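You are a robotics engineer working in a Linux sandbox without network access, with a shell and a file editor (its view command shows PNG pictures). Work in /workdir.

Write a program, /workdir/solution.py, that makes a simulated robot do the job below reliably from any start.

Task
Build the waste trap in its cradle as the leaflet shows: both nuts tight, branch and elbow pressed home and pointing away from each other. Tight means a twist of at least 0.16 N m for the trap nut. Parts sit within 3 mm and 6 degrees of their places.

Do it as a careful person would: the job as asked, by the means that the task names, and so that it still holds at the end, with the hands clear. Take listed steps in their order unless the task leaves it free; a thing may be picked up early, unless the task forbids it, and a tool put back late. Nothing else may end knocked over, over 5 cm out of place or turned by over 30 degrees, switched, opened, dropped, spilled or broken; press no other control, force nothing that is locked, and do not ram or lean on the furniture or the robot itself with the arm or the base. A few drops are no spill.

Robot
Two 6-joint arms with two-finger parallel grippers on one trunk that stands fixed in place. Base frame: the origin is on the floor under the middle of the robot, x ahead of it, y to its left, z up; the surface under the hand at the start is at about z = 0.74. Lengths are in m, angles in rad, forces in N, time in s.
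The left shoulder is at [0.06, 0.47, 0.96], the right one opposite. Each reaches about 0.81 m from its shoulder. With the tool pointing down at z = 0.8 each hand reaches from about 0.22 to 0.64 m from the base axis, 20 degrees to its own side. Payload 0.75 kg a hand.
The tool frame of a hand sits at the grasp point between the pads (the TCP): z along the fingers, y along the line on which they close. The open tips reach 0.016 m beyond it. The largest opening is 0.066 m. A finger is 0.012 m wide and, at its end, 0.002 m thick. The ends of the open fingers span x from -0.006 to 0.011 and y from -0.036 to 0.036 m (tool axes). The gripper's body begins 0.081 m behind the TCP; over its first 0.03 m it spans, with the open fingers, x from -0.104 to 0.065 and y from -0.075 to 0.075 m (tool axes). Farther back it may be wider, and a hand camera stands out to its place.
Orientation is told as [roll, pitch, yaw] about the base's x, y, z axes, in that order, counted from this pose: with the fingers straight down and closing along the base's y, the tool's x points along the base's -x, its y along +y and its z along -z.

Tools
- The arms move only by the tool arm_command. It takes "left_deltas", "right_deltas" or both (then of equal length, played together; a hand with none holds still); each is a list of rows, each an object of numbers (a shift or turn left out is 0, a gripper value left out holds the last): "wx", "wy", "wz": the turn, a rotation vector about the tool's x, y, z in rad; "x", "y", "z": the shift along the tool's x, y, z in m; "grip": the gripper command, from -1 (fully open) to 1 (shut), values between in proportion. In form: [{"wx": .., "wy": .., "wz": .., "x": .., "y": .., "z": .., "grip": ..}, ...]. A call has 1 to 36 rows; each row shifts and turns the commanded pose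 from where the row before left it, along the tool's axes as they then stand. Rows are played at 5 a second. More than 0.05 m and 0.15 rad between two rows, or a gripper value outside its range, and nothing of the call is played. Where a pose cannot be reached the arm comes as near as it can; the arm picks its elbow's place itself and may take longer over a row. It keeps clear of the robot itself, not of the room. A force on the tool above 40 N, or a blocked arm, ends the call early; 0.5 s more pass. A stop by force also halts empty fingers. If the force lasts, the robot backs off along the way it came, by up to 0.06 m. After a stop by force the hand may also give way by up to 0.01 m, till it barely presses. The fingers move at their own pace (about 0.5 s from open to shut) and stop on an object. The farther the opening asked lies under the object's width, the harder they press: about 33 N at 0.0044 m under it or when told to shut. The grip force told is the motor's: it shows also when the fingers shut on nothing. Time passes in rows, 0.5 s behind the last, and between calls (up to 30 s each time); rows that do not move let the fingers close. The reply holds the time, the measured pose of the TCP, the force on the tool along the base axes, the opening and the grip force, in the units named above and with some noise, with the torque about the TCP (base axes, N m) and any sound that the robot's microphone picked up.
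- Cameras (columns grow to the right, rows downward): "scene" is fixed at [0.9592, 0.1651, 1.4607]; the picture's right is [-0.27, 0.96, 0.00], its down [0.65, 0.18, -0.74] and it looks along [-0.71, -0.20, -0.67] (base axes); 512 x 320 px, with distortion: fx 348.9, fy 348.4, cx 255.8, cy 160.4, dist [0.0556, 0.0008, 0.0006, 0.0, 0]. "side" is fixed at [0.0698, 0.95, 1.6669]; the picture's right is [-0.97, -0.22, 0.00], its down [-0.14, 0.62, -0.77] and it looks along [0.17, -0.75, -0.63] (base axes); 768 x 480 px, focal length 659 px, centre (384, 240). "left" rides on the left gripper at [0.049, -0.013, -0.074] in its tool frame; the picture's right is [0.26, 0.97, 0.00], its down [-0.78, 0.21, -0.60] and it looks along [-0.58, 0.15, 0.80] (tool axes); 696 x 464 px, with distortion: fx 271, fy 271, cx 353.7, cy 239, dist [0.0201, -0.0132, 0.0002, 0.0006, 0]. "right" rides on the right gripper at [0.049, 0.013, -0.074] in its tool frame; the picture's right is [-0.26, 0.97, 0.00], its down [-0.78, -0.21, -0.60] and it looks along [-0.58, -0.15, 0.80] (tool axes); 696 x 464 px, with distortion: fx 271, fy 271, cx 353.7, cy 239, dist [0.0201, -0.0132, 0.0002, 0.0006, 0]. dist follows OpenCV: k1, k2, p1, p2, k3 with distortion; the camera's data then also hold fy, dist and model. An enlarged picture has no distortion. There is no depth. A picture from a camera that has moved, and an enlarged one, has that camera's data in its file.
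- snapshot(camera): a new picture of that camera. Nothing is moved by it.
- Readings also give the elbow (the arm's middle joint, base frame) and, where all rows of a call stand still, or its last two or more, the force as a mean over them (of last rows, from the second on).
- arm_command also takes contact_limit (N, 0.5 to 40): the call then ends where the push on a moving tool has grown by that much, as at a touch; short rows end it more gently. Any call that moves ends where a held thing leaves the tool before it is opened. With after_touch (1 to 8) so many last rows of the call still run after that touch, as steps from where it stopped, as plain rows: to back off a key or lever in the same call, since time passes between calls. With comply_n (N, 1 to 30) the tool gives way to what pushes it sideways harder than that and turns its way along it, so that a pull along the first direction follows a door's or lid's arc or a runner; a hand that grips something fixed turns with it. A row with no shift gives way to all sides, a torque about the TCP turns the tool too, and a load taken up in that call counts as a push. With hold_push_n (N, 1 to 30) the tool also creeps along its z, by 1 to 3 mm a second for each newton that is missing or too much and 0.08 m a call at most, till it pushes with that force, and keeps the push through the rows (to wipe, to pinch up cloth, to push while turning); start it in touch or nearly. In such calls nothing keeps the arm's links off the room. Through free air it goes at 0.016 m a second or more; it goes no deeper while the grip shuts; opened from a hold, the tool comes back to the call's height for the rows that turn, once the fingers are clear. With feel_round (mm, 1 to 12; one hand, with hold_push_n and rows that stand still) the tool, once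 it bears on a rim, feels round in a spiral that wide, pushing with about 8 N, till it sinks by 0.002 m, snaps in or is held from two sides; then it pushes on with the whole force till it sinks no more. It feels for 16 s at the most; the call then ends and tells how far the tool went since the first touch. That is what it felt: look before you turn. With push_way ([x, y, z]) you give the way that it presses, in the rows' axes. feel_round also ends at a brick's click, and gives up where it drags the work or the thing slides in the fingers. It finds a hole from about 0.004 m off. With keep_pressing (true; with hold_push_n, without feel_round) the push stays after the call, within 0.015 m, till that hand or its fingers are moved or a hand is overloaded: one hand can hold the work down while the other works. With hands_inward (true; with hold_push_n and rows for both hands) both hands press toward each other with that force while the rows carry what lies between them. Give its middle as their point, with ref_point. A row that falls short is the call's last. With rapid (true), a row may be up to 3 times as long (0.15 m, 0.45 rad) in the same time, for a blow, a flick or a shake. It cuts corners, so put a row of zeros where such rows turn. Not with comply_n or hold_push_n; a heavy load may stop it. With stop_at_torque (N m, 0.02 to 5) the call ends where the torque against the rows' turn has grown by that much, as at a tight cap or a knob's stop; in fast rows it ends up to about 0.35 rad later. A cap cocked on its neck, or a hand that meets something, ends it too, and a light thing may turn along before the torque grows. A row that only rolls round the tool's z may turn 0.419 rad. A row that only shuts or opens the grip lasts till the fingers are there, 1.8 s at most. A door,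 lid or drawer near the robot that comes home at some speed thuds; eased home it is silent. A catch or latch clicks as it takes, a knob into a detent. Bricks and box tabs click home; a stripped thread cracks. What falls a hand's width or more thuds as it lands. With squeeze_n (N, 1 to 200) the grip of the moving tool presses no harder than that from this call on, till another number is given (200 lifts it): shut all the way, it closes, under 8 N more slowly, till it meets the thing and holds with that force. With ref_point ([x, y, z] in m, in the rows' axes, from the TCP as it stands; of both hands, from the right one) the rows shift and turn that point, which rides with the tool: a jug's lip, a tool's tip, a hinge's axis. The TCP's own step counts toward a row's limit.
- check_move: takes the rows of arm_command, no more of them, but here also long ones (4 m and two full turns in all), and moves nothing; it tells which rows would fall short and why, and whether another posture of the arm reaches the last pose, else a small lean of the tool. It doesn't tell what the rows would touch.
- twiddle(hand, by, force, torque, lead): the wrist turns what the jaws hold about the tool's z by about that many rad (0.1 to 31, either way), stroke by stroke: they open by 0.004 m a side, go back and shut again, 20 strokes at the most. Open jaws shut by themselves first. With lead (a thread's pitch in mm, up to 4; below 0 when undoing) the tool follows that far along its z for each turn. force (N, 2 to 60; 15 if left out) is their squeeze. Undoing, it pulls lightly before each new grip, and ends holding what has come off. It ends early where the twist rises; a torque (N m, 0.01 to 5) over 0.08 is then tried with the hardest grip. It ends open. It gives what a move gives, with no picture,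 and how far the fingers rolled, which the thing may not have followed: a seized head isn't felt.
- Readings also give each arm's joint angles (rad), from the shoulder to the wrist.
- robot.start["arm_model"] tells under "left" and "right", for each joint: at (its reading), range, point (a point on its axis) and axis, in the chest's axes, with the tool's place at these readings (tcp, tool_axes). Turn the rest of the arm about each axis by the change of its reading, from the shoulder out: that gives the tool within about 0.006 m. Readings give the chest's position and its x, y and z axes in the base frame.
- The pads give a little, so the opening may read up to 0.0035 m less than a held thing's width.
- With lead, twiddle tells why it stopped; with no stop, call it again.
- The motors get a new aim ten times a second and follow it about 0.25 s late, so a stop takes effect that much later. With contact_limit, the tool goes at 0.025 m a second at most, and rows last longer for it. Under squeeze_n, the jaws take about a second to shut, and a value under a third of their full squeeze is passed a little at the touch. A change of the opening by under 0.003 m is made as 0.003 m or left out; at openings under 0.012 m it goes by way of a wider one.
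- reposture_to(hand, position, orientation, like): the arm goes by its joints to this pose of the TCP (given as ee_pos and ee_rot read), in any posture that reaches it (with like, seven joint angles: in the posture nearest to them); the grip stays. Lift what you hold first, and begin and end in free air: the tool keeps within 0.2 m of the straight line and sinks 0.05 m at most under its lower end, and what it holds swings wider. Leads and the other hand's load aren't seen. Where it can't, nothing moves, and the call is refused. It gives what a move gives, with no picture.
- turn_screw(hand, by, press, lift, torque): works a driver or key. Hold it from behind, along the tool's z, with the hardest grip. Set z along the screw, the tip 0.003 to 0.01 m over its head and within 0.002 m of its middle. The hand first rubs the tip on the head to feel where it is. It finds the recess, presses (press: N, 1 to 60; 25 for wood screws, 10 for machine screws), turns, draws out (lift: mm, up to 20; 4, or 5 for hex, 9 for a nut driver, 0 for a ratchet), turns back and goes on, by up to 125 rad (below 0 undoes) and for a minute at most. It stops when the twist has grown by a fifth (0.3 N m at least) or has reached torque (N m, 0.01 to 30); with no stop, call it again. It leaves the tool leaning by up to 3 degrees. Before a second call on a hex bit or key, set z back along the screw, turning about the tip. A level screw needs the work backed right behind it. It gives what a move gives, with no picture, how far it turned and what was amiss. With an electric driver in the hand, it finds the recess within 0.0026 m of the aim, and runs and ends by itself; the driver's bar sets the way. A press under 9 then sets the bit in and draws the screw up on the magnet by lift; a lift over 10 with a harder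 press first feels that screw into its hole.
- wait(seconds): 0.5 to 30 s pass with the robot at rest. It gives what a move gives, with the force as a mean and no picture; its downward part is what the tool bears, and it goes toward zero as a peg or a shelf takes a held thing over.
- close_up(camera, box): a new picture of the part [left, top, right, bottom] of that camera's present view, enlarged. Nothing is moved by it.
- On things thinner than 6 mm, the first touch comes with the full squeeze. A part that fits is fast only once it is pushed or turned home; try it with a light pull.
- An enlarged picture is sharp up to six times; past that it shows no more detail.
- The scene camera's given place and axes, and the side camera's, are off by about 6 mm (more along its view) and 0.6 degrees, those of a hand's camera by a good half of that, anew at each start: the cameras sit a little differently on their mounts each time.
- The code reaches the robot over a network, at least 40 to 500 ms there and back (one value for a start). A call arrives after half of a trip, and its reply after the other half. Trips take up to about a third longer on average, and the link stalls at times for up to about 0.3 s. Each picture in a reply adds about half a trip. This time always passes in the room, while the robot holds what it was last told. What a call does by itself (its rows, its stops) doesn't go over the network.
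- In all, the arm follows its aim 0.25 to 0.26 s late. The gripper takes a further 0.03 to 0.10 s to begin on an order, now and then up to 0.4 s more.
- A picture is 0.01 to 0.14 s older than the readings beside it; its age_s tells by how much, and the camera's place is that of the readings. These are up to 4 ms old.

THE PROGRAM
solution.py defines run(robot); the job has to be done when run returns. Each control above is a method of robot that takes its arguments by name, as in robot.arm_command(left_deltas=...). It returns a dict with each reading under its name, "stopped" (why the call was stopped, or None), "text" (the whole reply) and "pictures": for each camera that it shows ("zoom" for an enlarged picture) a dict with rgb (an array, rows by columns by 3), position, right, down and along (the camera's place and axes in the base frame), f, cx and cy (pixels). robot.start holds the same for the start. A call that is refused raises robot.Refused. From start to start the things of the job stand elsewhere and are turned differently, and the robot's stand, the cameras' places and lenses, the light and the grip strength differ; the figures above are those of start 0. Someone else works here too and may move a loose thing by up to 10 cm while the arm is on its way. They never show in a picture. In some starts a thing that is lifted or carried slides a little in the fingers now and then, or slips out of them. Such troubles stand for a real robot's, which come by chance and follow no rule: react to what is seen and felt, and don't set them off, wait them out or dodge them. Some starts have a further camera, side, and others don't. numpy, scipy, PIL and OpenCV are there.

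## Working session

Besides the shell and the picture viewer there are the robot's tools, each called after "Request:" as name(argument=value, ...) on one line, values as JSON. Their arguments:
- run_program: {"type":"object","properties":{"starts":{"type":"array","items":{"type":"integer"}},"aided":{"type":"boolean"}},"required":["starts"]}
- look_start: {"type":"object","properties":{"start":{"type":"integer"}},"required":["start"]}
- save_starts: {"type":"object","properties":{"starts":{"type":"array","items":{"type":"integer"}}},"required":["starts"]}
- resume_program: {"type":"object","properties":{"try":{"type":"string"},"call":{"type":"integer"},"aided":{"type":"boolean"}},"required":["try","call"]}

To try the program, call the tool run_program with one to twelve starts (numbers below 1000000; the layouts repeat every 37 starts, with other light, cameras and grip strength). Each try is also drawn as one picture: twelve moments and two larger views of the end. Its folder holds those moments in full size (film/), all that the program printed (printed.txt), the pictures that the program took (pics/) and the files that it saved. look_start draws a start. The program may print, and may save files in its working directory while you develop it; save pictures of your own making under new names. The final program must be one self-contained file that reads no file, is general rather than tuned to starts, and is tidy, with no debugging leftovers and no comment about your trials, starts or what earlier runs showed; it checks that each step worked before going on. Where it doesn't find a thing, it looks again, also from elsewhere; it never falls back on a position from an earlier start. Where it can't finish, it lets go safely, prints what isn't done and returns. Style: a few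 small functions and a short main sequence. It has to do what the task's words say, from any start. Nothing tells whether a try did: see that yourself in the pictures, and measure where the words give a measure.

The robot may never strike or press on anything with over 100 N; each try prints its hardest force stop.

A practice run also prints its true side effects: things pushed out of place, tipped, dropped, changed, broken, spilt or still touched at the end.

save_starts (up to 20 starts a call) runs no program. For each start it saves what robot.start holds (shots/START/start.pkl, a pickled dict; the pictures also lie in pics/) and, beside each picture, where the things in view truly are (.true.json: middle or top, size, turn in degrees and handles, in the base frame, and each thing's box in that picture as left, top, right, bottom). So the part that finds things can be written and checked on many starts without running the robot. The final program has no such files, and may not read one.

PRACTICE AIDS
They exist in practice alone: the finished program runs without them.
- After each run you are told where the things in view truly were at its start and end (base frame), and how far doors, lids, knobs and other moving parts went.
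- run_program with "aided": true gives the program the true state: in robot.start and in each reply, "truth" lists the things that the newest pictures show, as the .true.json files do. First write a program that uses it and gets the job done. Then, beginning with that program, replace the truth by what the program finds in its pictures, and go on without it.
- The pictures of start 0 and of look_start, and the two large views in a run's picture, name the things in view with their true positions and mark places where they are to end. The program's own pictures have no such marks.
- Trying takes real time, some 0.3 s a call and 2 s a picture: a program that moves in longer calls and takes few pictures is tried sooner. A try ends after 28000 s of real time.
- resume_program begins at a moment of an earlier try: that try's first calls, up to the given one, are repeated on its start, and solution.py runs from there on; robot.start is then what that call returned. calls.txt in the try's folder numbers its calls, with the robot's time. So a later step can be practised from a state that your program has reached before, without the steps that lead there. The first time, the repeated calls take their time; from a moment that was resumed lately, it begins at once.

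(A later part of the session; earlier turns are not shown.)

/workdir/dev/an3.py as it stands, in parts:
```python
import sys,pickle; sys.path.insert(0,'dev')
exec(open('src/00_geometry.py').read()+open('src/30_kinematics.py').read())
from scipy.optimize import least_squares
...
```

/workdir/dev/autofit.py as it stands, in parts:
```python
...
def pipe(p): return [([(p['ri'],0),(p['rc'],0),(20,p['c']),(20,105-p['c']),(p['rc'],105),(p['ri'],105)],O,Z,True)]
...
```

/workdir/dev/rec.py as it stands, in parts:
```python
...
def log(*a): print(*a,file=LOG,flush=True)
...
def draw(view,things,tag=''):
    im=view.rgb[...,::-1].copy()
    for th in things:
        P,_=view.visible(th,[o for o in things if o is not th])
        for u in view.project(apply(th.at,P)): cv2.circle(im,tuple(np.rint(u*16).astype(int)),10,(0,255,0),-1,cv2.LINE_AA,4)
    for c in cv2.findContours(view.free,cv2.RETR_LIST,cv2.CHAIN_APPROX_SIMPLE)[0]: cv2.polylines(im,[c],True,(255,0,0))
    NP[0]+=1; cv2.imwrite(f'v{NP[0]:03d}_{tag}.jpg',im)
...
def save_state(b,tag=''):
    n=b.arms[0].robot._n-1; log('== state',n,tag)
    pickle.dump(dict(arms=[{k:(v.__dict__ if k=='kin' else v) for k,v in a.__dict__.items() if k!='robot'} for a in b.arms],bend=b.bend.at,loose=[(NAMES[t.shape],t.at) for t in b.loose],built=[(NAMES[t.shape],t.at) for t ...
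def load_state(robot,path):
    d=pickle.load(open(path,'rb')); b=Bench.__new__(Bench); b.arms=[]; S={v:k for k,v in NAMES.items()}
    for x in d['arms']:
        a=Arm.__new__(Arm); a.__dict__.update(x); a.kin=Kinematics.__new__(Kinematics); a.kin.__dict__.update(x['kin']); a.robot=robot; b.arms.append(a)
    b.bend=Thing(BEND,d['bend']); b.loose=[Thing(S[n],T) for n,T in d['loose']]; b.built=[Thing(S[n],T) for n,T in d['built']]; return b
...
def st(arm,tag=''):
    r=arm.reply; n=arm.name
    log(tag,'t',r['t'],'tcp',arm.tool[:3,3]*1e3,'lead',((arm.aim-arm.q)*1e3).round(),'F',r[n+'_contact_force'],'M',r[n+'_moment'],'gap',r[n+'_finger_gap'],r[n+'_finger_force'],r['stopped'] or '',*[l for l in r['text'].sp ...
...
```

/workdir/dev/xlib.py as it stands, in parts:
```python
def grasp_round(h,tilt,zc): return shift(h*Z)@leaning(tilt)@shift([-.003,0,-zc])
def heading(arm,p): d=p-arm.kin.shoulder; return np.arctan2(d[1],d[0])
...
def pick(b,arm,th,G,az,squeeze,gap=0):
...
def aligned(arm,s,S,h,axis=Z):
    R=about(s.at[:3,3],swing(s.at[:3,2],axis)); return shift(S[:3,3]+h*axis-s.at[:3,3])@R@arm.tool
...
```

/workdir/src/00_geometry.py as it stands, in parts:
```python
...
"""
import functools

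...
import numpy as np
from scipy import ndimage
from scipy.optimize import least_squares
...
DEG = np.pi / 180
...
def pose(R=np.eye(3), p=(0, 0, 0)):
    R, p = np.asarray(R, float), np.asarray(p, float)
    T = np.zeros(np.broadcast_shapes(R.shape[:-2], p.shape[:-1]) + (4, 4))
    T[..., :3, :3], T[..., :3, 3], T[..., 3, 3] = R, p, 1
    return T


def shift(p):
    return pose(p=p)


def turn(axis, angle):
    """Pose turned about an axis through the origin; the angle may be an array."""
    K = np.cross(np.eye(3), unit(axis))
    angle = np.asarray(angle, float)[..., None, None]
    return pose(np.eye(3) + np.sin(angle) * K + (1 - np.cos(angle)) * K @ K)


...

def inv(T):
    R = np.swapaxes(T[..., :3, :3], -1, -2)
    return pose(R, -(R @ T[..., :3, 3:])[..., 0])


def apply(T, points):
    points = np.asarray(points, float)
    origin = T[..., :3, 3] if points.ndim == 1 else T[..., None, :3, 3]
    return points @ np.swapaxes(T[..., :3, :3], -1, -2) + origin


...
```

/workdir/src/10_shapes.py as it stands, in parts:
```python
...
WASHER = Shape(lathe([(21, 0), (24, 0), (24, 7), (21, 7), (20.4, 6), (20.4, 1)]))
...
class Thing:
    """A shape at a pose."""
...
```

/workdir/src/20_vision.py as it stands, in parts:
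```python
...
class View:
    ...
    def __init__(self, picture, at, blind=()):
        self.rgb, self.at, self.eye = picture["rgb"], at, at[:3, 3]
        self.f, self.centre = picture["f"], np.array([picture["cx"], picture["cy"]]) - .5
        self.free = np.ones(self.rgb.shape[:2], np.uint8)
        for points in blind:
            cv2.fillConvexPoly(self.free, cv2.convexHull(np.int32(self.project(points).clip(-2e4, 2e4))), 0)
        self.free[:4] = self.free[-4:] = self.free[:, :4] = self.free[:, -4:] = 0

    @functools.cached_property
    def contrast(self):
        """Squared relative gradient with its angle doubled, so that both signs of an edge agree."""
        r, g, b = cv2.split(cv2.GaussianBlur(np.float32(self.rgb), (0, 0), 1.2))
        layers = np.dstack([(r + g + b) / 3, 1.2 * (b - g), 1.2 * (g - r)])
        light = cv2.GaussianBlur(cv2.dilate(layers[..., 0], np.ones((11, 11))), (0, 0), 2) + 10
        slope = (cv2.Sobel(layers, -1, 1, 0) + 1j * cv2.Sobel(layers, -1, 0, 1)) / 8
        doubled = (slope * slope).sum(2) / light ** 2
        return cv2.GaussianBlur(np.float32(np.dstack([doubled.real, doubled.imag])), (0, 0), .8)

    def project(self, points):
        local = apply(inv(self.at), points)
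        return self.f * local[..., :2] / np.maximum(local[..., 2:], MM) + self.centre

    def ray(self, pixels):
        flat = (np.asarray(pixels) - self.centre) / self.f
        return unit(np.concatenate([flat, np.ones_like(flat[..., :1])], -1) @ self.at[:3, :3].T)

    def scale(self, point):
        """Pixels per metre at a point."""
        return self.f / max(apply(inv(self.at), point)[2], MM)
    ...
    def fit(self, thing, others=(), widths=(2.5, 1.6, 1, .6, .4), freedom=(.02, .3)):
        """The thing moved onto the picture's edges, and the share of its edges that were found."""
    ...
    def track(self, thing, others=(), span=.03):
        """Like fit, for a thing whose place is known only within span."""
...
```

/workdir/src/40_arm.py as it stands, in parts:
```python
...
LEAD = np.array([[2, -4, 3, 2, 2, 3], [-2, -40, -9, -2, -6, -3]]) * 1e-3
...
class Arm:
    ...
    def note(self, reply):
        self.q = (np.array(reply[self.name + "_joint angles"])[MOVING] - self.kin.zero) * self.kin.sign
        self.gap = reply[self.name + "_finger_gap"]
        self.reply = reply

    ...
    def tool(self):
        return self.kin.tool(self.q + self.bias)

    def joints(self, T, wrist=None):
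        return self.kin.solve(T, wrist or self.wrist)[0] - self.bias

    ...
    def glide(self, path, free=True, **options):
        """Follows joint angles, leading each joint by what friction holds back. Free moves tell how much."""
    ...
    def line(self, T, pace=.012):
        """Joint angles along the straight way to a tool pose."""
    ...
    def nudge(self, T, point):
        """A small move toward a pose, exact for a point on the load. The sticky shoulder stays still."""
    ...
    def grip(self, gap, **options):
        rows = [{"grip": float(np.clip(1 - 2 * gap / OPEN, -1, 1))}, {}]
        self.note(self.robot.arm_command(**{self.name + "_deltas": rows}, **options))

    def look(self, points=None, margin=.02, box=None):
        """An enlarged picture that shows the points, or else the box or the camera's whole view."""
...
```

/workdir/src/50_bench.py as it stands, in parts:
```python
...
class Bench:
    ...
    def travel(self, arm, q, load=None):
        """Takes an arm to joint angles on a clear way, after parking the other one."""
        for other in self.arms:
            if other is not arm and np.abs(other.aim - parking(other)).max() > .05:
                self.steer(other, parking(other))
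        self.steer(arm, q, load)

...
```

```bash
cd /workdir; cat dev/rec.py dev/xlib.py dev/x6.py dev/build.sh
```

```text
import pickle, time
np.set_printoptions(precision=2,suppress=True,linewidth=200)
LOG=open('log.txt','w')
def log(*a): print(*a,file=LOG,flush=True)
def truth(robot):
    out={}
    for t in robot.start['truth'] if isinstance(robot.start['truth'],list) else []:
        out.setdefault(t['name'],[]).append(t)
    return out
NP=[0]
def draw(view,things,tag=''):
    im=view.rgb[...,::-1].copy()
    for th in things:
        P,_=view.visible(th,[o for o in things if o is not th])
        for u in view.project(apply(th.at,P)): cv2.circle(im,tuple(np.rint(u*16).astype(int)),10,(0,255,0),-1,cv2.LINE_AA,4)
    for c in cv2.findContours(view.free,cv2.RETR_LIST,cv2.CHAIN_APPROX_SIMPLE)[0]: cv2.polylines(im,[c],True,(255,0,0))
    NP[0]+=1; cv2.imwrite(f'v{NP[0]:03d}_{tag}.jpg',im)
def outward(arm,p,tilt,dyaw=0,roll=0):
    d=np.subtract(p,arm.kin.shoulder)
    return shift(p)@turn(Z,np.arctan2(d[1],d[0])+dyaw*DEG)@turn(Y,-tilt*DEG)@TOOL_DOWN@turn(Z,roll*DEG)
def upright(robot,name,near=None):
    ts=[t for t in robot.start['truth'] if t['name']==name]
    if near is not None: ts.sort(key=lambda t:np.linalg.norm(np.subtract(t['centre'][:2],near[:2])))
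    t=ts[0]; return shift([t['centre'][0],t['centre'][1],t['foot_top_z'][0]])
def aided_bench(robot):
    b=Bench(robot); B=upright(robot,'trap bend'); B[2,3]=RIM; b.bend=Thing(BEND,B)
    for t in robot.start['truth']:
        sh={'long pipe':LONG_PIPE,'short pipe':SHORT_PIPE,'sealing washer':WASHER,'trap nut':NUT}.get(t['name'])
        if sh: b.loose.append(Thing(sh,shift([t['centre'][0],t['centre'][1],t['foot_top_z'][0]])))
    return b
def save_state(b,tag=''):
    n=b.arms[0].robot._n-1; log('== state',n,tag)
    pickle.dump(dict(arms=[{k:(v.__dict__ if k=='kin' else v) for k,v in a.__dict__.items() if k!='robot'} for a in b.arms],bend=b.bend.at,loose=[(NAMES[t.shape],t.at) for t in b.loose],built=[(NAMES[t.shape],t.at) for t in b.built]),open('state%d.pkl'%n,'wb'))
def load_state(robot,path):
    d=pickle.load(open(path,'rb')); b=Bench.__new__(Bench); b.arms=[]; S={v:k for k,v in NAMES.items()}
    for x in d['arms']:
        a=Arm.__new__(Arm); a.__dict__.update(x); a.kin=Kinematics.__new__(Kinematics); a.kin.__dict__.update(x['kin']); a.robot=robot; b.arms.append(a)
    b.bend=Thing(BEND,d['bend']); b.loose=[Thing(S[n],T) for n,T in d['loose']]; b.built=[Thing(S[n],T) for n,T in d['built']]; return b
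NAMES={LONG_PIPE:'long',SHORT_PIPE:'short',WASHER:'washer',NUT:'nut',BRANCH:'branch',ELBOW:'elbow',BEND:'bend'}
def st(arm,tag=''):
    r=arm.reply; n=arm.name
    log(tag,'t',r['t'],'tcp',arm.tool[:3,3]*1e3,'lead',((arm.aim-arm.q)*1e3).round(),'F',r[n+'_contact_force'],'M',r[n+'_moment'],'gap',r[n+'_finger_gap'],r[n+'_finger_force'],r['stopped'] or '',*[l for l in r['text'].split('\n') if 'sound' in l or 'heard' in l])
def guard(f):
    def run(robot):
        try: f(robot)
        except Exception: import traceback; log(traceback.format_exc())
    return run
def grasp_round(h,tilt,zc): return shift(h*Z)@leaning(tilt)@shift([-.003,0,-zc])
def heading(arm,p): d=p-arm.kin.shoulder; return np.arctan2(d[1],d[0])
def level(T): return shift(T[:3,3])
def pick(b,arm,th,G,az,squeeze,gap=0):
    T=level(th.at)@turn(Z,az)@G; H=T@shift(-.045*Z)
    b.travel(arm,arm.joints(H,1)); v=arm.look(apply(th.at,th.shape.skin)); s,sc=v.track(th); draw(v,[s],'pre')
    log('pick',sc,(s.at[:3,3]-th.at[:3,3])*1e3,s.at[:3,2]/DEG)
    T=shift(s.middle-th.middle)@T; arm.settle(T@shift(-.03*Z),2*MM); arm.settle(T,1.5*MM); st(arm,'at')
    arm.grip(gap,squeeze_n=squeeze); st(arm,'shut'); rel=Thing(th.shape,inv(arm.tool)@s.at); b.loose.remove(th)
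    arm.glide(arm.line(shift(.05*Z)@arm.tool))
    g=Thing(th.shape,arm.tool@rel.at); v=arm.look(apply(g.at,th.shape.skin)); s,sc=v.track(g,span=.01); draw(v,[s],'held')
    log('held',sc,(inv(arm.tool)@s.at)[:3,3]*1e3,rel.at[:3,3]*1e3,(inv(arm.tool)@s.at)[:3,2]/DEG); return Thing(th.shape,inv(arm.tool)@s.at)
def sight(b,arm,held,base,seat):
    """base: Thing, seat: pose in base frame"""
    g=Thing(held.shape,arm.tool@held.at); S=base.at@seat
    v=arm.look(np.vstack([apply(g.at,g.shape.skin),apply(S,WASHER.skin-.02*Z)]),.015)
    s,sc=v.fit(g,[base]); t,tc=v.track(base,[s],span=.008); s,sc=v.fit(s,[t]); draw(v,[s,t],'align')
    held.at=inv(arm.tool)@s.at; S=t.at@seat
    e=apply(inv(S),s.at[:3,3]); log('  sight %.2f %.2f'%(sc,tc),'foot',e*1e3,'tilt',s.at[:2,2]/DEG,'base',(t.at[:3,3]-base.at[:3,3])*1e3,t.at[:2,2]/DEG); return s,t,S
def aligned(arm,s,S,h,axis=Z):
    R=about(s.at[:3,3],swing(s.at[:3,2],axis)); return shift(S[:3,3]+h*axis-s.at[:3,3])@R@arm.tool
def push(arm,T,F):
    q=arm.joints(T); arm.play([q+np.where(q>arm.q,arm.lead[0],arm.lead[1])*[0,1,1,0,0,0]+arm.kin.jacobian(q)[:3].T@(-F*Z)/STIFFNESS]*2)
def down(arm,T,d,pace=.002): arm.glide(arm.line(shift(-d*Z)@pose(T[:3,:3],[*T[:2,3],arm.tool[2,3]]),pace),free=False); st(arm,'down')
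def find_ring(b,arm,pipe,shape=WASHER):
    L=pipe.shape.high[2]-.004
    v=arm.look(apply(pipe.at,pipe.shape.skin),.012); p,_=v.fit(pipe,[b.bend])
    r=[v.fit(Thing(shape,p.at@shift(h*Z)),[b.bend,p],freedom=(.004,.3)) for h in np.arange(.03,L+.004,.005)]
    s,sc=max(r,key=lambda x:x[1]); draw(v,[s,p,b.bend],'ring'); log('RING %.2f'%sc,apply(inv(p.at),s.at[:3,3])*1e3,s.at[:2,2]/DEG); return s
@guard
def run(robot):
    b=load_state(robot,'/workdir/runs/016_start0/state69.pkl'); arm=b.arms[0]; pipe=b.built[0]; arm.lead=LEAD.copy()
    th=[t for t in b.loose if t.shape is WASHER and t.at[1,3]>0][0]; G=grasp_round(.0035,15*DEG,.009)
    held=pick(b,arm,th,G,-80*DEG,200,.047)
    seat=shift(.105*Z); S=pipe.at@seat; T0=shift(S[:3,3]+.015*Z)@turn(Z,heading(arm,S[:3,3]))@G
    b.travel(arm,arm.joints(T0,1),held)
    for trial in range(4):
        for k in range(9):
            s,t,S=sight(b,arm,held,pipe,seat); e=apply(inv(S),s.at[:3,3])
            if np.hypot(*e[:2])<.0007 and e[2]<.003: break
            T=shift(S[:3,3]+(.005 if e[2]>.009 else .0015)*Z-s.at[:3,3])@arm.tool
            arm.glide(arm.line(T,.004)) if e[2]>.009 else arm.nudge(T,s.at[:3,3])
        b.held=held
        if trial==0: save_state(b)
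        arm.grip(.056); arm.note(robot.wait(seconds=1)); s=find_ring(b,arm,pipe)
        T=shift(s.middle-.0035*Z)@turn(Z,heading(arm,S[:3,3]))@G; arm.settle(T,1.5*MM); arm.grip(.047); held=Thing(WASHER,inv(arm.tool)@s.at)
        arm.glide(arm.line(T0,.004)); st(arm,'up')
#!/bin/bash
cd /workdir; cat src/*.py "$@" > solution.py
```

```bash
cd /workdir; ls runs/020_start0 | head -50; head -12 runs/020_start0/log.txt; grep -m4 -A3 "^pick" runs/018_start0/log.txt; cat dev/mont.py; cat dev/x5.py | head -8; python3 dev/mont.py /tmp/m.png 2 696 runs/020_start0/v001* runs/020_start0/v002* runs/018_start0/v001* runs/018_start0/v002*
```

```text
calls.txt
film
film.png
log.txt
pics
printed.txt
solution.py
state32.pkl
v001_pre.jpg
v002_held.jpg
v003_align.jpg
v004_align.jpg
v005_align.jpg
v006_align.jpg
v007_align.jpg
v008_align.jpg
v009_align.jpg
v010_align.jpg
v011_align.jpg
v012_ring.jpg
v013_align.jpg
v014_align.jpg
v015_align.jpg
v016_align.jpg
v017_align.jpg
v018_align.jpg
v019_align.jpg
v020_align.jpg
v021_align.jpg
v022_ring.jpg
v023_align.jpg
v024_align.jpg
v025_align.jpg
v026_align.jpg
v027_align.jpg
v028_align.jpg
v029_align.jpg
v030_align.jpg
v031_align.jpg
v032_ring.jpg
v033_align.jpg
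v034_align.jpg
v035_align.jpg
v036_align.jpg
v037_align.jpg
v038_align.jpg
v039_align.jpg
v040_align.jpg
v041_align.jpg
v042_ring.jpg
pick 0.9290184936683727 [ 4.8  -0.33  1.28] [-0.03 -0.07 57.3 ]
at t 89.3 tcp [294.97 150.21 782.66] lead [  2. -37.   2.  -8.  -3.   6.] F [6.7, -8.8, -8.1] M [0.03, 0.16, -0.02] gap 0.0661 0.1 
shut t 90.5 tcp [295.99 150.8  783.54] lead [ -4. -35.   2.   5.  -6. -10.] F [3.3, -5.8, -8.4] M [-0.15, -0.29, 0.02] gap 0.047 0.1 
held 0.1959596683290319 [-0.66 -2.87  5.49] [ 2.84 -1.37 14.01] [ -5.26   0.27 -57.05]
  sight 0.33 0.85 foot [-0.89 -0.88 12.54] tilt [-18.38  21.16] base [0.32 0.99 0.18] [ 0.08 -0.35]
  sight 0.30 0.86 foot [ 9.94 -2.22 -7.24] tilt [-24.7   -6.91] base [-0.37  0.06  0.26] [ 0.02 -0.24]
  sight 0.71 0.87 foot [  9.95  -7.32 -21.  ] tilt [-0.85 -5.91] base [ 0.7   0.06 -0.38] [-0.1  -0.23]
  sight 0.72 0.89 foot [ 13.13  -8.77 -28.1 ] tilt [ 2.3  -3.72] base [ 0.33  1.43 -0.54] [-0.04 -0.43]
  sight 0.93 0.88 foot [ 15.85 -10.14 -36.68] tilt [ 2.41 -2.46] base [ 1.1   1.53 -0.58] [-0.19 -0.44]
  sight 0.67 0.86 foot [  9.55  -7.37 -31.13] tilt [ 3.23 -8.42] base [ 1.19  1.43 -0.28] [-0.4  -0.43]
  sight 0.66 0.85 foot [ 11.23  -8.37 -36.26] tilt [ 3.05 -8.38] base [2.11 0.98 0.44] [-0.51 -0.36]
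  sight 0.64 0.82 foot [ 13.82  -9.77 -42.46] tilt [ -4.1  -11.23] base [0.64 3.25 1.52] [ 0.21 -0.9 ]
pick 0.9146991430103448 [ 4.69 -0.1   1.18] [-0.11 -0.3  57.29]
at t 97.4 tcp [294.66 150.12 783.92] lead [ -3.   1. -14.  -7.  -3.   6.] F [-4.7, 6.7, 4.3] M [0.31, 0.22, -0.06] gap 0.0661 0.1 
shut t 99.8 tcp [294.83 148.02 784.49] lead [ -1.  -0. -10.  -3.  -2.   3.] F [-6.2, 6.9, 2.5] M [-0.18, -0.19, -0.03] gap 0.047 0.1 
held 0.9233633590344624 [ 3.76  0.61 18.75] [ 4.57  0.17 14.73] [-10.    -0.66 -56.41]
--
pick 0.8668191344796706 [3.76 0.85 3.02] [-0.18 -0.18 57.3 ]
at t 128.5 tcp [266.51 257.08 781.76] lead [  3.  -2.  -1. -10.  -2.   8.] F [0.5, -0.7, 6.1] M [0.13, 0.19, 0.0] gap 0.0661 0.0 
shut t 130.2 tcp [266.26 256.89 781.52] lead [ 1. -3. -1.  4. -2. -8.] F [-2.3, 1.4, 2.6] M [-0.19, -0.31, 0.07] gap 0.0549 12.6 
held 0.8668157187841206 [ 5.58  0.31 20.31] [ 5.98 -0.32 19.76] [ -9.96   0.13 -56.42]
import sys,cv2,numpy as np
def mont(files,out,cols=3,w=512,rot=False):
    ims=[]
    for f in files:
        im=cv2.imread(f) if isinstance(f,str) else f
        if rot: im=im[::-1,::-1].copy()
        h=int(w*2/3); s=min(w/im.shape[1],h/im.shape[0]); im=cv2.resize(im,None,fx=s,fy=s,interpolation=cv2.INTER_AREA)
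        c=np.zeros((h,w,3),np.uint8); c[:im.shape[0],:im.shape[1]]=im[:h,:w]
        if isinstance(f,str): cv2.putText(c,f.split('/')[-1][:-4],(3,12),0,0.45,(0,255,255),1)
        ims.append(c)
    while len(ims)%cols: ims.append(np.zeros_like(ims[0]))
    cv2.imwrite(out,np.vstack([np.hstack(ims[i:i+cols]) for i in range(0,len(ims),cols)]))
if __name__=='__main__':
    mont(sys.argv[4:],sys.argv[1],int(sys.argv[2]),int(sys.argv[3]))
@guard
def run(robot):
    b=load_state(robot,'/workdir/runs/016_start0/state69.pkl'); arm=b.arms[0]; arm.lead=LEAD.copy()
    T=outward(arm,[.40,.045,1.0],10); b.travel(arm,arm.joints(T,1))
    def show(tag): r=arm.reply; log(tag,((arm.tool[:3,3]-T[:3,3])*1e3).round(1),((arm.aim-arm.q)*1e3).round().astype(int),r['left_moment'],r['left_contact_force'])
    arm.play([arm.aim+[0,-.022,-.003,0,0,0]]); show('mid')
    for k in range(6): arm.note(robot.arm_command(left_deltas=[{}])); show('zero')
    for k in range(2): arm.note(robot.arm_command(left_deltas=[{}]*5)); show('zero5')
```

View /tmp/m.png

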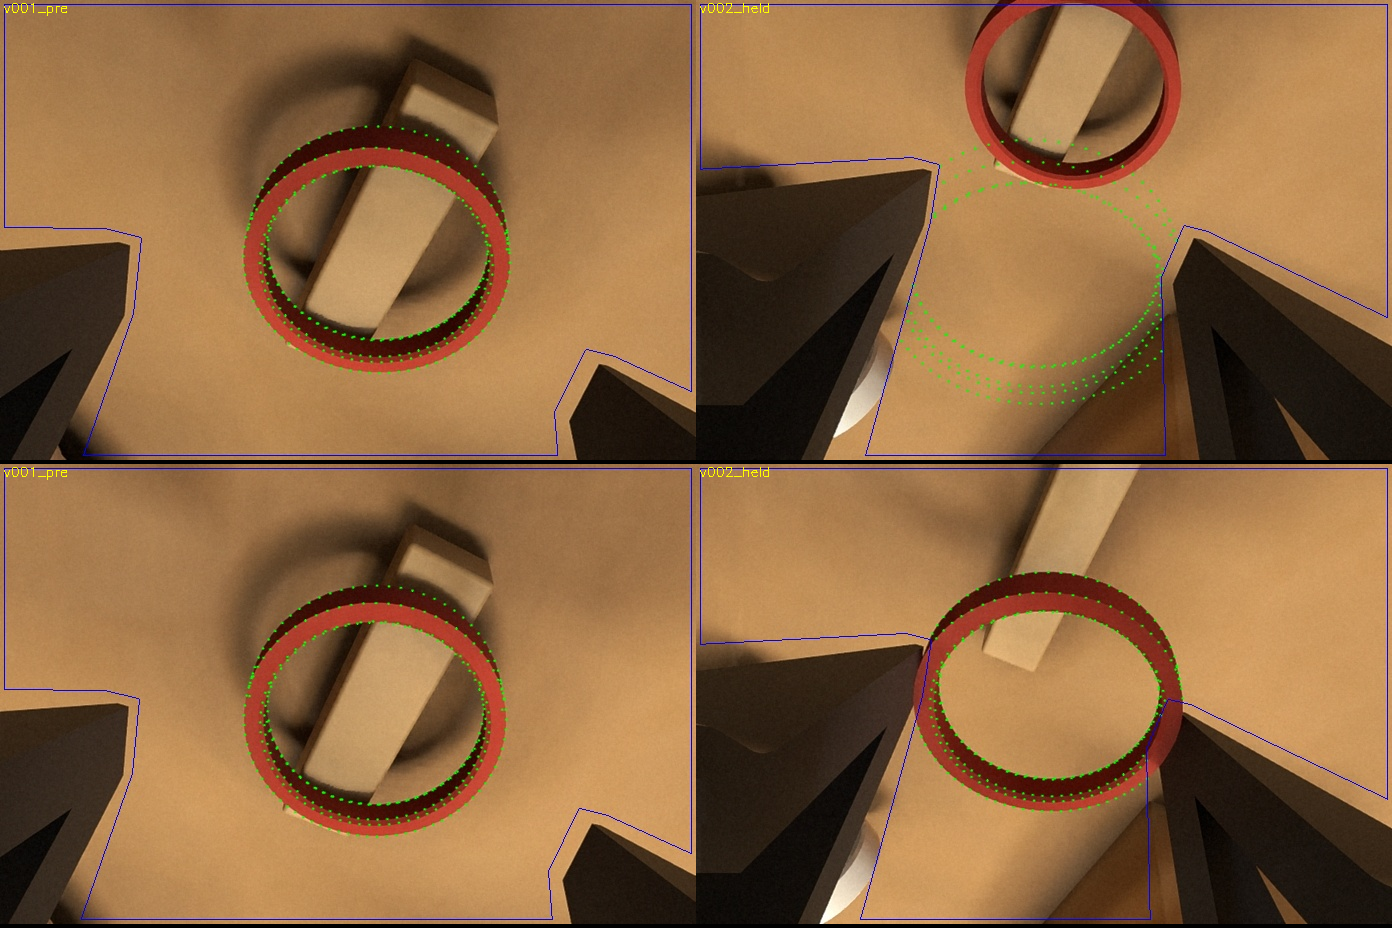

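```bash
cd /workdir; python3 - <<'E'
import re
s=open('src/00_geometry.py').read()
s=s.replace('''def inv(T):
    R = np.swapaxes(T[..., :3, :3], -1, -2)
    return pose(R, -(R @ T[..., :3, 3:])[..., 0])


''','')
s=s.replace('from scipy import ndimage','from numpy.linalg import inv, norm\nfrom scipy import ndimage').replace('import functools','import copy\nimport functools')
open('src/00_geometry.py','w').write(s)
import glob
for f in glob.glob('src/*.py'):
    s=open(f).read().replace('np.linalg.norm(','norm('); open(f,'w').write(s)
s=open('src/20_vision.py').read()
s=s.replace('''    def project(self, points):''','''    @functools.cached_property
    def red(self):
        r, g, _ = cv2.split(cv2.GaussianBlur(np.float32(self.rgb), (0, 0), 1.2))
        return np.uint8((r - g) / (r + g + 12) > .36) & self.free

    @functools.cached_property
    def of_red(self):
        """The same view with only the edges of red things."""
        view = copy.copy(self)
        view.contrast = self.contrast * cv2.dilate(self.red, np.ones((7, 7)))[..., None]
        return view

    def project(self, points):''')
open('src/20_vision.py','w').write(s)
E
cat > dev/x7.py <<'E'
def oval(T,sx,sy): return T@np.diag([sx,sy,1,1])
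def ring(b,arm,pipe,tag='ring'):
    L=pipe.shape.high[2]-.004
    v=arm.look(apply(pipe.at,pipe.shape.skin),.012); p,_=v.fit(pipe,[b.bend])
    r=[v.of_red.fit(Thing(WASHER,p.at@shift(h*Z)),[b.bend,p],freedom=(.004,.3)) for h in np.arange(.03,L+.004,.005)]
    s,sc=max(r,key=lambda x:x[1]); draw(v,[s,p,b.bend],tag); log('RING %.2f'%sc,apply(inv(p.at),s.at[:3,3])*1e3,s.at[:2,2]/DEG); return s,p
def sight2(b,arm,held,base,seat):
    g=Thing(held.shape,arm.tool@held.at); S=base.at@seat
    v=arm.look(np.vstack([apply(g.at,g.shape.skin),apply(S,WASHER.skin-.02*Z)]),.015)
    s,sc=v.of_red.fit(g,[base]); t,tc=v.track(base,[s],span=.008); s,sc=v.of_red.fit(s,[t]); draw(v,[s,t],'align')
    held.at=inv(arm.tool)@s.at; S=t.at@seat
    e=apply(inv(S),s.at[:3,3]); log('  sight %.2f %.2f'%(sc,tc),'foot',e*1e3,'tilt',s.at[:2,2]/DEG,'base',(t.at[:3,3]-base.at[:3,3])*1e3,t.at[:2,2]/DEG); return s,t,S
@guard
def run(robot):
    b=load_state(robot,'/workdir/runs/016_start0/state69.pkl'); arm=b.arms[0]; pipe=b.built[0]; arm.lead=LEAD.copy()
    th=[t for t in b.loose if t.shape is WASHER and t.at[1,3]>0][0]; G=grasp_round(.0035,15*DEG,.008)
    pick(b,arm,th,G,-80*DEG,200,.0455)
    g=Thing(WASHER,arm.tool@inv(G)); v=arm.look(apply(g.at,WASHER.skin)); res=[]
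    for sx in (1,1.02,1.04,1.06):
        for sy in (1,.98,.96,.94):
            s,sc=v.of_red.track(Thing(WASHER,oval(g.at,sx,sy)),span=.008); res.append((sc,sx,sy,s)); log(sx,sy,'%.2f'%sc,(inv(arm.tool)@s.at)[:3,3]*1e3,s.at[:2,2]/DEG)
    s=max(res,key=lambda r:r[0])[3]; draw(v,[s],'oval'); held=Thing(WASHER,inv(arm.tool)@s.at)
    seat=shift(.105*Z); S=pipe.at@seat; T0=shift(S[:3,3]+.018*Z)@turn(Z,heading(arm,S[:3,3]))@G
    b.travel(arm,arm.joints(T0,1),held)
    for k in range(12):
        s,t,S=sight2(b,arm,held,pipe,seat); e=apply(inv(S),s.at[:3,3])
        if np.hypot(*e[:2])<.0007 and e[2]<.003: break
        if e[2]>.009: arm.glide(arm.line(aligned(arm,s,S,.005),.004))
        else: arm.nudge(shift(S[:3,3]+.0015*Z-s.at[:3,3])@arm.tool,s.at[:3,3])
    save_state(b); pickle.dump(held.at,open('held.pkl','wb'))
    arm.grip(.056); ring(b,arm,pipe); arm.note(robot.wait(seconds=2)); ring(b,arm,pipe)
E
dev/build.sh dev/rec.py dev/xlib.py dev/x7.py
```

```text
(no output)
```

Request:
resume_program(try="016_start0", call=69)

```text
start 0: the program ran to its end; ended at 110 s after 31 calls; force stops 0; side effects: none; picture: runs/021_start0/film.png
truly, at the start (base frame, m): long pipe middle [0.421, 0.192, 0.81], turned -56.0 degrees; sealing washer middle [0.29, 0.15, 0.771], turned -90.0 degrees; short pipe middle [0.231, -0.214, 0.794], turned 109.0 degrees; sealing washer middle [0.29, -0.15, 0.771], turned -90.0 degrees; trap nut middle [0.261, 0.258, 0.769], turned 30.0 degrees; appliance branch middle [0.224, 0.03, 0.777], turned 43.0 degrees; trap nut middle [0.488, -0.234, 0.769], turned -174.0 degrees; outlet elbow middle [0.327, -0.232, 0.782], turned 158.0 degrees; trap bend middle [0.4, 0.0, 0.811], turned -90.0 degrees; waste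 trap board middle [0.36, 0.0, 0.782], turned -90.0 degrees; leaflet middle [0.686, -0.085, 0.873], turned -96.0 degrees
truly, at the end (base frame, m): long pipe middle [0.399, 0.045, 0.885], turned -65.0 degrees; sealing washer middle [0.292, 0.149, 0.771], turned -93.0 degrees; short pipe middle [0.231, -0.214, 0.794], turned 109.0 degrees; sealing washer middle [0.29, -0.15, 0.771], turned -90.0 degrees; trap nut middle [0.261, 0.258, 0.769], turned 30.0 degrees; appliance branch middle [0.224, 0.03, 0.777], turned 43.0 degrees; trap nut middle [0.488, -0.234, 0.769], turned -174.0 degrees; outlet elbow middle [0.327, -0.232, 0.782], turned 158.0 degrees; trap bend middle [0.4, 0.0, 0.811], turned -89.0 degrees; waste trap board middle [0.36, 0.0, 0.782], turned -90.0 degrees; leaflet middle [0.686, -0.085, 0.873], turned -96.0 degrees
```

```bash
cd /workdir; head -24 runs/021_start0/log.txt; ls runs/021_start0; python3 dev/mont.py /tmp/m.png 2 600 runs/021_start0/v001* runs/021_start0/v002* 
```

```text
pick 0.930492524770812 [4.08 0.17 0.74] [ 0.04 -0.2  57.3 ]
at t 86.3 tcp [294.97 149.73 780.95] lead [ -2.  -3.  -9. -12.  -3.  13.] F [-5.3, 7.9, 5.3] M [0.26, 0.26, -0.09] gap 0.0661 0.0 
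shut t 87.5 tcp [295.82 148.21 780.95] lead [-2. -6. -4. -8. -3.  4.] F [-6.3, 8.2, 4.1] M [-0.17, -0.13, 0.06] gap 0.0454 0.8 
held 0.8851589660918427 [ 3.58  1.   19.94] [ 5.37 -1.44 11.18] [-13.03   0.97 -55.79]
1 1 0.06 [-6.56 -6.92 25.27] [1.08 1.39]
1 0.98 0.06 [ 2.14  3.14 16.88] [ 1.5 -5.8]
1 0.96 0.05 [-8.06  5.63 28.53] [1.12 5.98]
1 0.94 0.06 [-5.27 -6.59 21.34] [-2.59  1.72]
1.02 1 0.06 [ 2.07  3.54 17.45] [ 1.49 -6.93]
1.02 0.98 0.06 [-5.41  7.5  25.27] [-2.98  0.35]
1.02 0.96 0.06 [-5.4   7.19 25.18] [-2.11  0.71]
1.02 0.94 0.06 [-8.48 -3.01 28.54] [-3.07  1.16]
1.04 1 0.06 [-6.27 -6.85 23.64] [1.95 0.16]
1.04 0.98 0.06 [-7.06 -6.54 22.85] [-1.13  3.34]
1.04 0.96 0.06 [-6.37 -7.05 19.56] [-2.82  5.12]
1.04 0.94 0.06 [-8.82 10.58 30.55] [-5.04  5.35]
1.06 1 0.06 [-3.52  9.85 23.25] [-2.84 -2.72]
1.06 0.98 0.06 [ 0.99  1.27 15.26] [ 1.68 -4.25]
1.06 0.96 0.06 [-7.57 -6.15 25.57] [-1.94  0.16]
1.06 0.94 0.06 [-6.79  8.1  23.2 ] [-8.91  3.43]
  sight 0.00 0.87 foot [  4.24 -13.52   4.79] tilt [1.19 1.31] base [-0.08  1.05 -0.55] [ 0.13 -0.39]
  sight 0.00 0.89 foot [-0.3  -2.49 -0.67] tilt [ 2.88 -1.02] base [ 0.3   0.27 -0.49] [-0.08 -0.37]
  sight 0.00 0.88 foot [-2.84  2.61 -1.99] tilt [ 3.79 -1.98] base [ 0.4   0.29 -0.31] [-0.01 -0.48]
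  sight 0.00 0.87 foot [-1.32  1.38  0.12] tilt [ 3.53 -1.67] base [ 0.23  0.28 -0.59] [-0.06 -0.41]
calls.txt
film
film.png
held.pkl
log.txt
pics
printed.txt
solution.py
state27.pkl
v001_pre.jpg
v002_held.jpg
v003_oval.jpg
v004_align.jpg
v005_align.jpg
v006_align.jpg
v007_align.jpg
v008_align.jpg
v009_align.jpg
v010_align.jpg
v011_align.jpg
v012_ring.jpg
v013_ring.jpg
```

View /tmp/m.png

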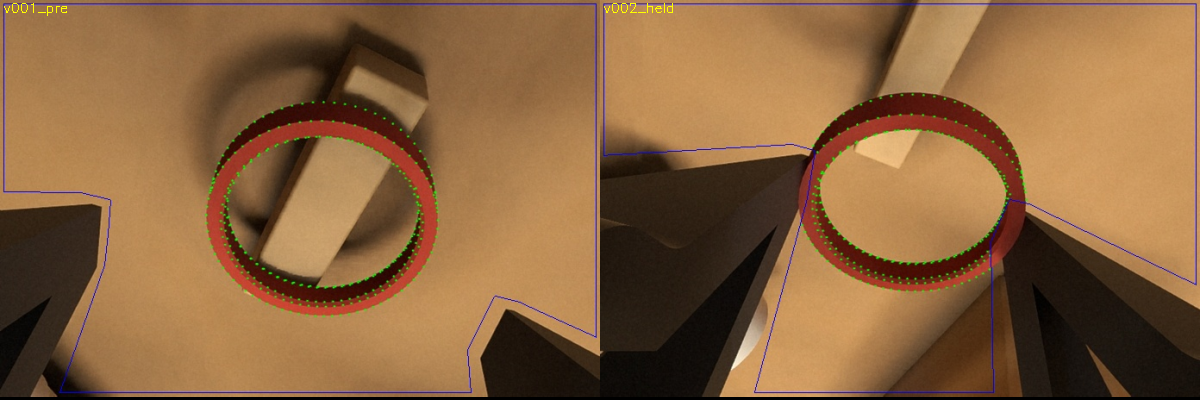

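```bash
cd /workdir; grep -n "shut\|held" runs/016_start0/log.txt runs/017_start0/log.txt runs/018_start0/log.txt | cut -c1-220; ls runs/016_start0 runs/017_start0 | grep held; head -16 runs/021_start0/calls.txt | cut -c1-150; sed -n 70,84p runs/021_start0/calls.txt | cut -c1-150;  python3 dev/mont.py /tmp/m.png 2 600 runs/021_start0/v003* $(ls runs/016_start0/*held* | tail -1) $(ls runs/017_start0/*held* | head -1) runs/018_start0/v004*
```

```text
runs/016_start0/log.txt:19:shut t 47.4 tcp [427.43 191.62 852.04] lead [ 0. -6. -4. -4. -9. -3.] F [-2.4, 2.8, 4.1] M [0.26, 0.42, -0.02] gap 0.0386 33.6 
runs/016_start0/log.txt:20:held 0.8277491793407411 [25.85 -0.37 88.1 ] [27.85 -1.27 87.07] [-14.82   0.62 -55.34]
runs/016_start0/log.txt:52:    held=pick(b,arm,th,G,heading(arm,th.middle),200)
runs/017_start0/log.txt:3:shut t 89.7 tcp [295.06 146.64 782.37] lead [  2.  -8.  -3. -11.  -4.  12.] F [-3.8, 5.7, 3.6] M [-0.11, -0.03, 0.0] gap 0.0266 2.8 
runs/017_start0/log.txt:4:held 0.4269880144593181 [-5.09  3.09 34.1 ] [ 5.22 -0.05 12.75] [  3.9    9.72 -56.33]
runs/017_start0/log.txt:80:    held=pick(b,arm,th,G,-60*DEG,15)
runs/018_start0/log.txt:13:shut t 99.8 tcp [294.83 148.02 784.49] lead [ -1.  -0. -10.  -3.  -2.   3.] F [-6.2, 6.9, 2.5] M [-0.18, -0.19, -0.03] gap 0.047 0.1 
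runs/018_start0/log.txt:14:held 0.9233633590344624 [ 3.76  0.61 18.75] [ 4.57  0.17 14.73] [-10.    -0.66 -56.41]
runs/018_start0/log.txt:33:shut t 130.2 tcp [266.26 256.89 781.52] lead [ 1. -3. -1.  4. -2. -8.] F [-2.3, 1.4, 2.6] M [-0.19, -0.31, 0.07] gap 0.0549 12.6 
runs/018_start0/log.txt:34:held 0.8668157187841206 [ 5.58  0.31 20.31] [ 5.98 -0.32 19.76] [ -9.96   0.13 -56.42]
v002_held.jpg
v002_held.jpg
1 2.3 s reposture_to
2 3.8 s reposture_to
3 3.8 s close_up
4 4.0 s close_up
5 6.0 s reposture_to
6 6.0 s close_up
7 6.2 s close_up
8 9.4 s reposture_to
9 9.5 s close_up
10 13.0 s reposture_to
11 13.0 s close_up
12 16.1 s reposture_to
13 16.1 s close_up
14 17.9 s reposture_to
15 17.9 s close_up
16 20.2 s reposture_to
70 82.4 s reposture_to
71 83.5 s reposture_to
72 83.6 s close_up
73 85.0 s arm_command
74 86.3 s arm_command
75 87.5 s arm_command
76 89.2 s arm_command
77 89.3 s close_up
78 89.7 s close_up
79 92.8 s reposture_to
80 94.4 s reposture_to
81 95.3 s reposture_to
82 95.4 s close_up
83 96.7 s arm_command
84 96.8 s close_up
```

View /tmp/m.png

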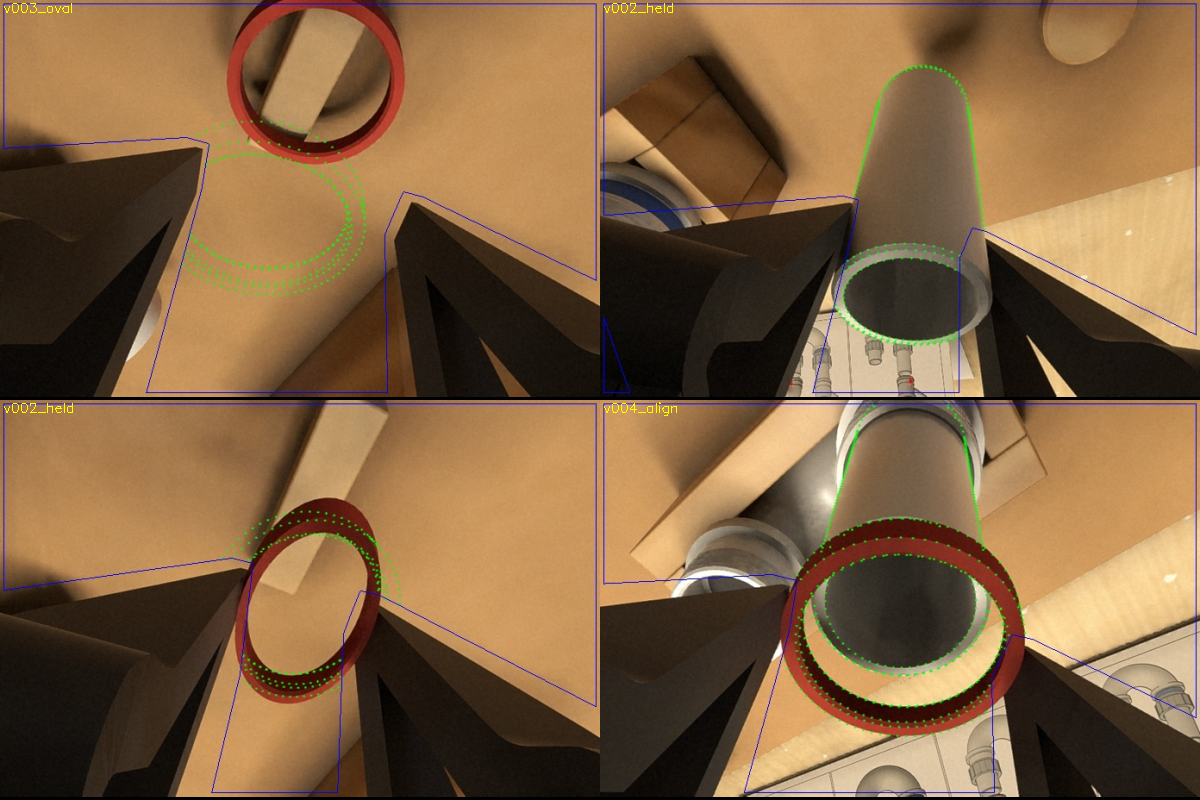

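```bash
cd /workdir; python3 - <<'E'
s=open('dev/x7.py').read()
s=s.replace("200,.0455)","200,.040)").replace("for sx in (1,1.02,1.04,1.06):","for sx in (.97,1,1.03,1.06):").replace("for sy in (1,.98,.96,.94):","for sy in (.88,.85,.82):")
s=s.replace("arm.grip(.056); ring(b,arm,pipe);","st(arm); arm.grip(.056); ring(b,arm,pipe);")
open('dev/x7.py','w').write(s)
E
dev/build.sh dev/rec.py dev/xlib.py dev/x7.py
```

```text
(no output)
```

Request:
resume_program(try="016_start0", call=69)

```text
start 0: the program ran to its end; ended at 102 s after 19 calls; force stops 0; side effects: none; picture: runs/022_start0/film.png
truly, at the start (base frame, m): long pipe middle [0.421, 0.192, 0.81], turned -56.0 degrees; sealing washer middle [0.29, 0.15, 0.771], turned -90.0 degrees; short pipe middle [0.231, -0.214, 0.794], turned 109.0 degrees; sealing washer middle [0.29, -0.15, 0.771], turned -90.0 degrees; trap nut middle [0.261, 0.258, 0.769], turned 30.0 degrees; appliance branch middle [0.224, 0.03, 0.777], turned 43.0 degrees; trap nut middle [0.488, -0.234, 0.769], turned -174.0 degrees; outlet elbow middle [0.327, -0.232, 0.782], turned 158.0 degrees; trap bend middle [0.4, 0.0, 0.811], turned -90.0 degrees; waste trap board middle [0.36, 0.0, 0.782], turned -90.0 degrees; leaflet middle [0.686, -0.085, 0.873], turned -96.0 degrees
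truly, at the end (base frame, m): long pipe middle [0.399, 0.045, 0.885], turned -65.0 degrees; sealing washer middle [0.29, 0.148, 0.771], turned -97.0 degrees; short pipe middle [0.231, -0.214, 0.794], turned 109.0 degrees; sealing washer middle [0.29, -0.15, 0.771], turned -90.0 degrees; trap nut middle [0.261, 0.258, 0.769], turned 30.0 degrees; appliance branch middle [0.224, 0.03, 0.777], turned 43.0 degrees; trap nut middle [0.488, -0.234, 0.769], turned -174.0 degrees; outlet elbow middle [0.327, -0.232, 0.782], turned 158.0 degrees; trap bend middle [0.4, 0.0, 0.811], turned -89.0 degrees; waste trap board middle [0.36, 0.0, 0.782], turned -90.0 degrees; leaflet middle [0.686, -0.085, 0.873], turned -96.0 degrees
```

```bash
cd /workdir; R=$(ls -d runs/* | tail -1); cat $R/log.txt; python3 dev/mont.py /tmp/m.png 2 600 $R/v003* $(ls $R/*align* | tail -1) $R/*ring*
```

```text
pick 0.9334687095648924 [ 4.24 -0.02  0.27] [ 0.02 -0.18 57.3 ]
at t 86.4 tcp [295.65 149.06 780.76] lead [ -5.  -6.  -3.  -9. -12.   6.] F [-4.9, 7.6, 4.8] M [0.25, 0.27, -0.09] gap 0.0661 0.0 
shut t 88.2 tcp [295.78 147.45 780.34] lead [-2. -8. -3. -6. -3.  4.] F [-5.7, 6.6, 2.5] M [-0.19, -0.28, 0.03] gap 0.0398 0.6 
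held 0.3004776738238948 [10.63  5.51 34.63] [ 5.82 -1.14 10.93] [ -5.68 -12.18 -55.7 ]
0.97 0.88 0.07 [-2.71  9.88 23.53] [-0.12  2.35]
0.97 0.85 0.07 [-2.5   8.95 21.75] [-0.37  3.37]
0.97 0.82 0.07 [-7.54 -7.01 25.02] [-1.74  4.15]
1 0.88 0.07 [-6.28  7.45 25.24] [-4.33  3.98]
1 0.85 0.07 [-9.13 -6.9  25.81] [-7.36  5.73]
1 0.82 0.07 [-2.8   7.9  20.75] [-0.4   3.27]
1.03 0.88 0.06 [ 0.46  2.21 17.69] [ 0.54 -4.43]
1.03 0.85 0.05 [-5.48  6.13 19.55] [0.4  9.76]
1.03 0.82 0.07 [-5.37 12.48 22.18] [-10.89  11.39]
1.06 0.88 0.06 [ 0.28 -0.33 14.22] [ 1.79 -2.15]
1.06 0.85 0.06 [-4.78 14.6  26.14] [-8.93  4.88]
1.06 0.82 0.06 [-2.18 16.24 22.09] [-12.33   6.24]
  sight 0.00 0.84 foot [17.41  2.23  7.89] tilt [-14.32   4.3 ] base [0.19 0.43 0.41] [ 0.05 -0.23]
  sight 0.00 0.88 foot [ 0.54 -0.31 -1.03] tilt [-12.91   2.12] base [ 0.41  1.04 -0.08] [-0.01 -0.44]
== state 15 
 t 96.8 tcp [387.38  43.97 959.16] lead [ -2. -20.  -6.  -3.   6.  -4.] F [6.4, -8.0, 1.4] M [-0.3, -0.11, -0.04] gap 0.0395 0.0 
RING 0.00 [ 0.  0. 30.] [-0.02 -0.32]
RING 0.00 [ 0.  0. 30.] [ 0.05 -0.4 ]
```

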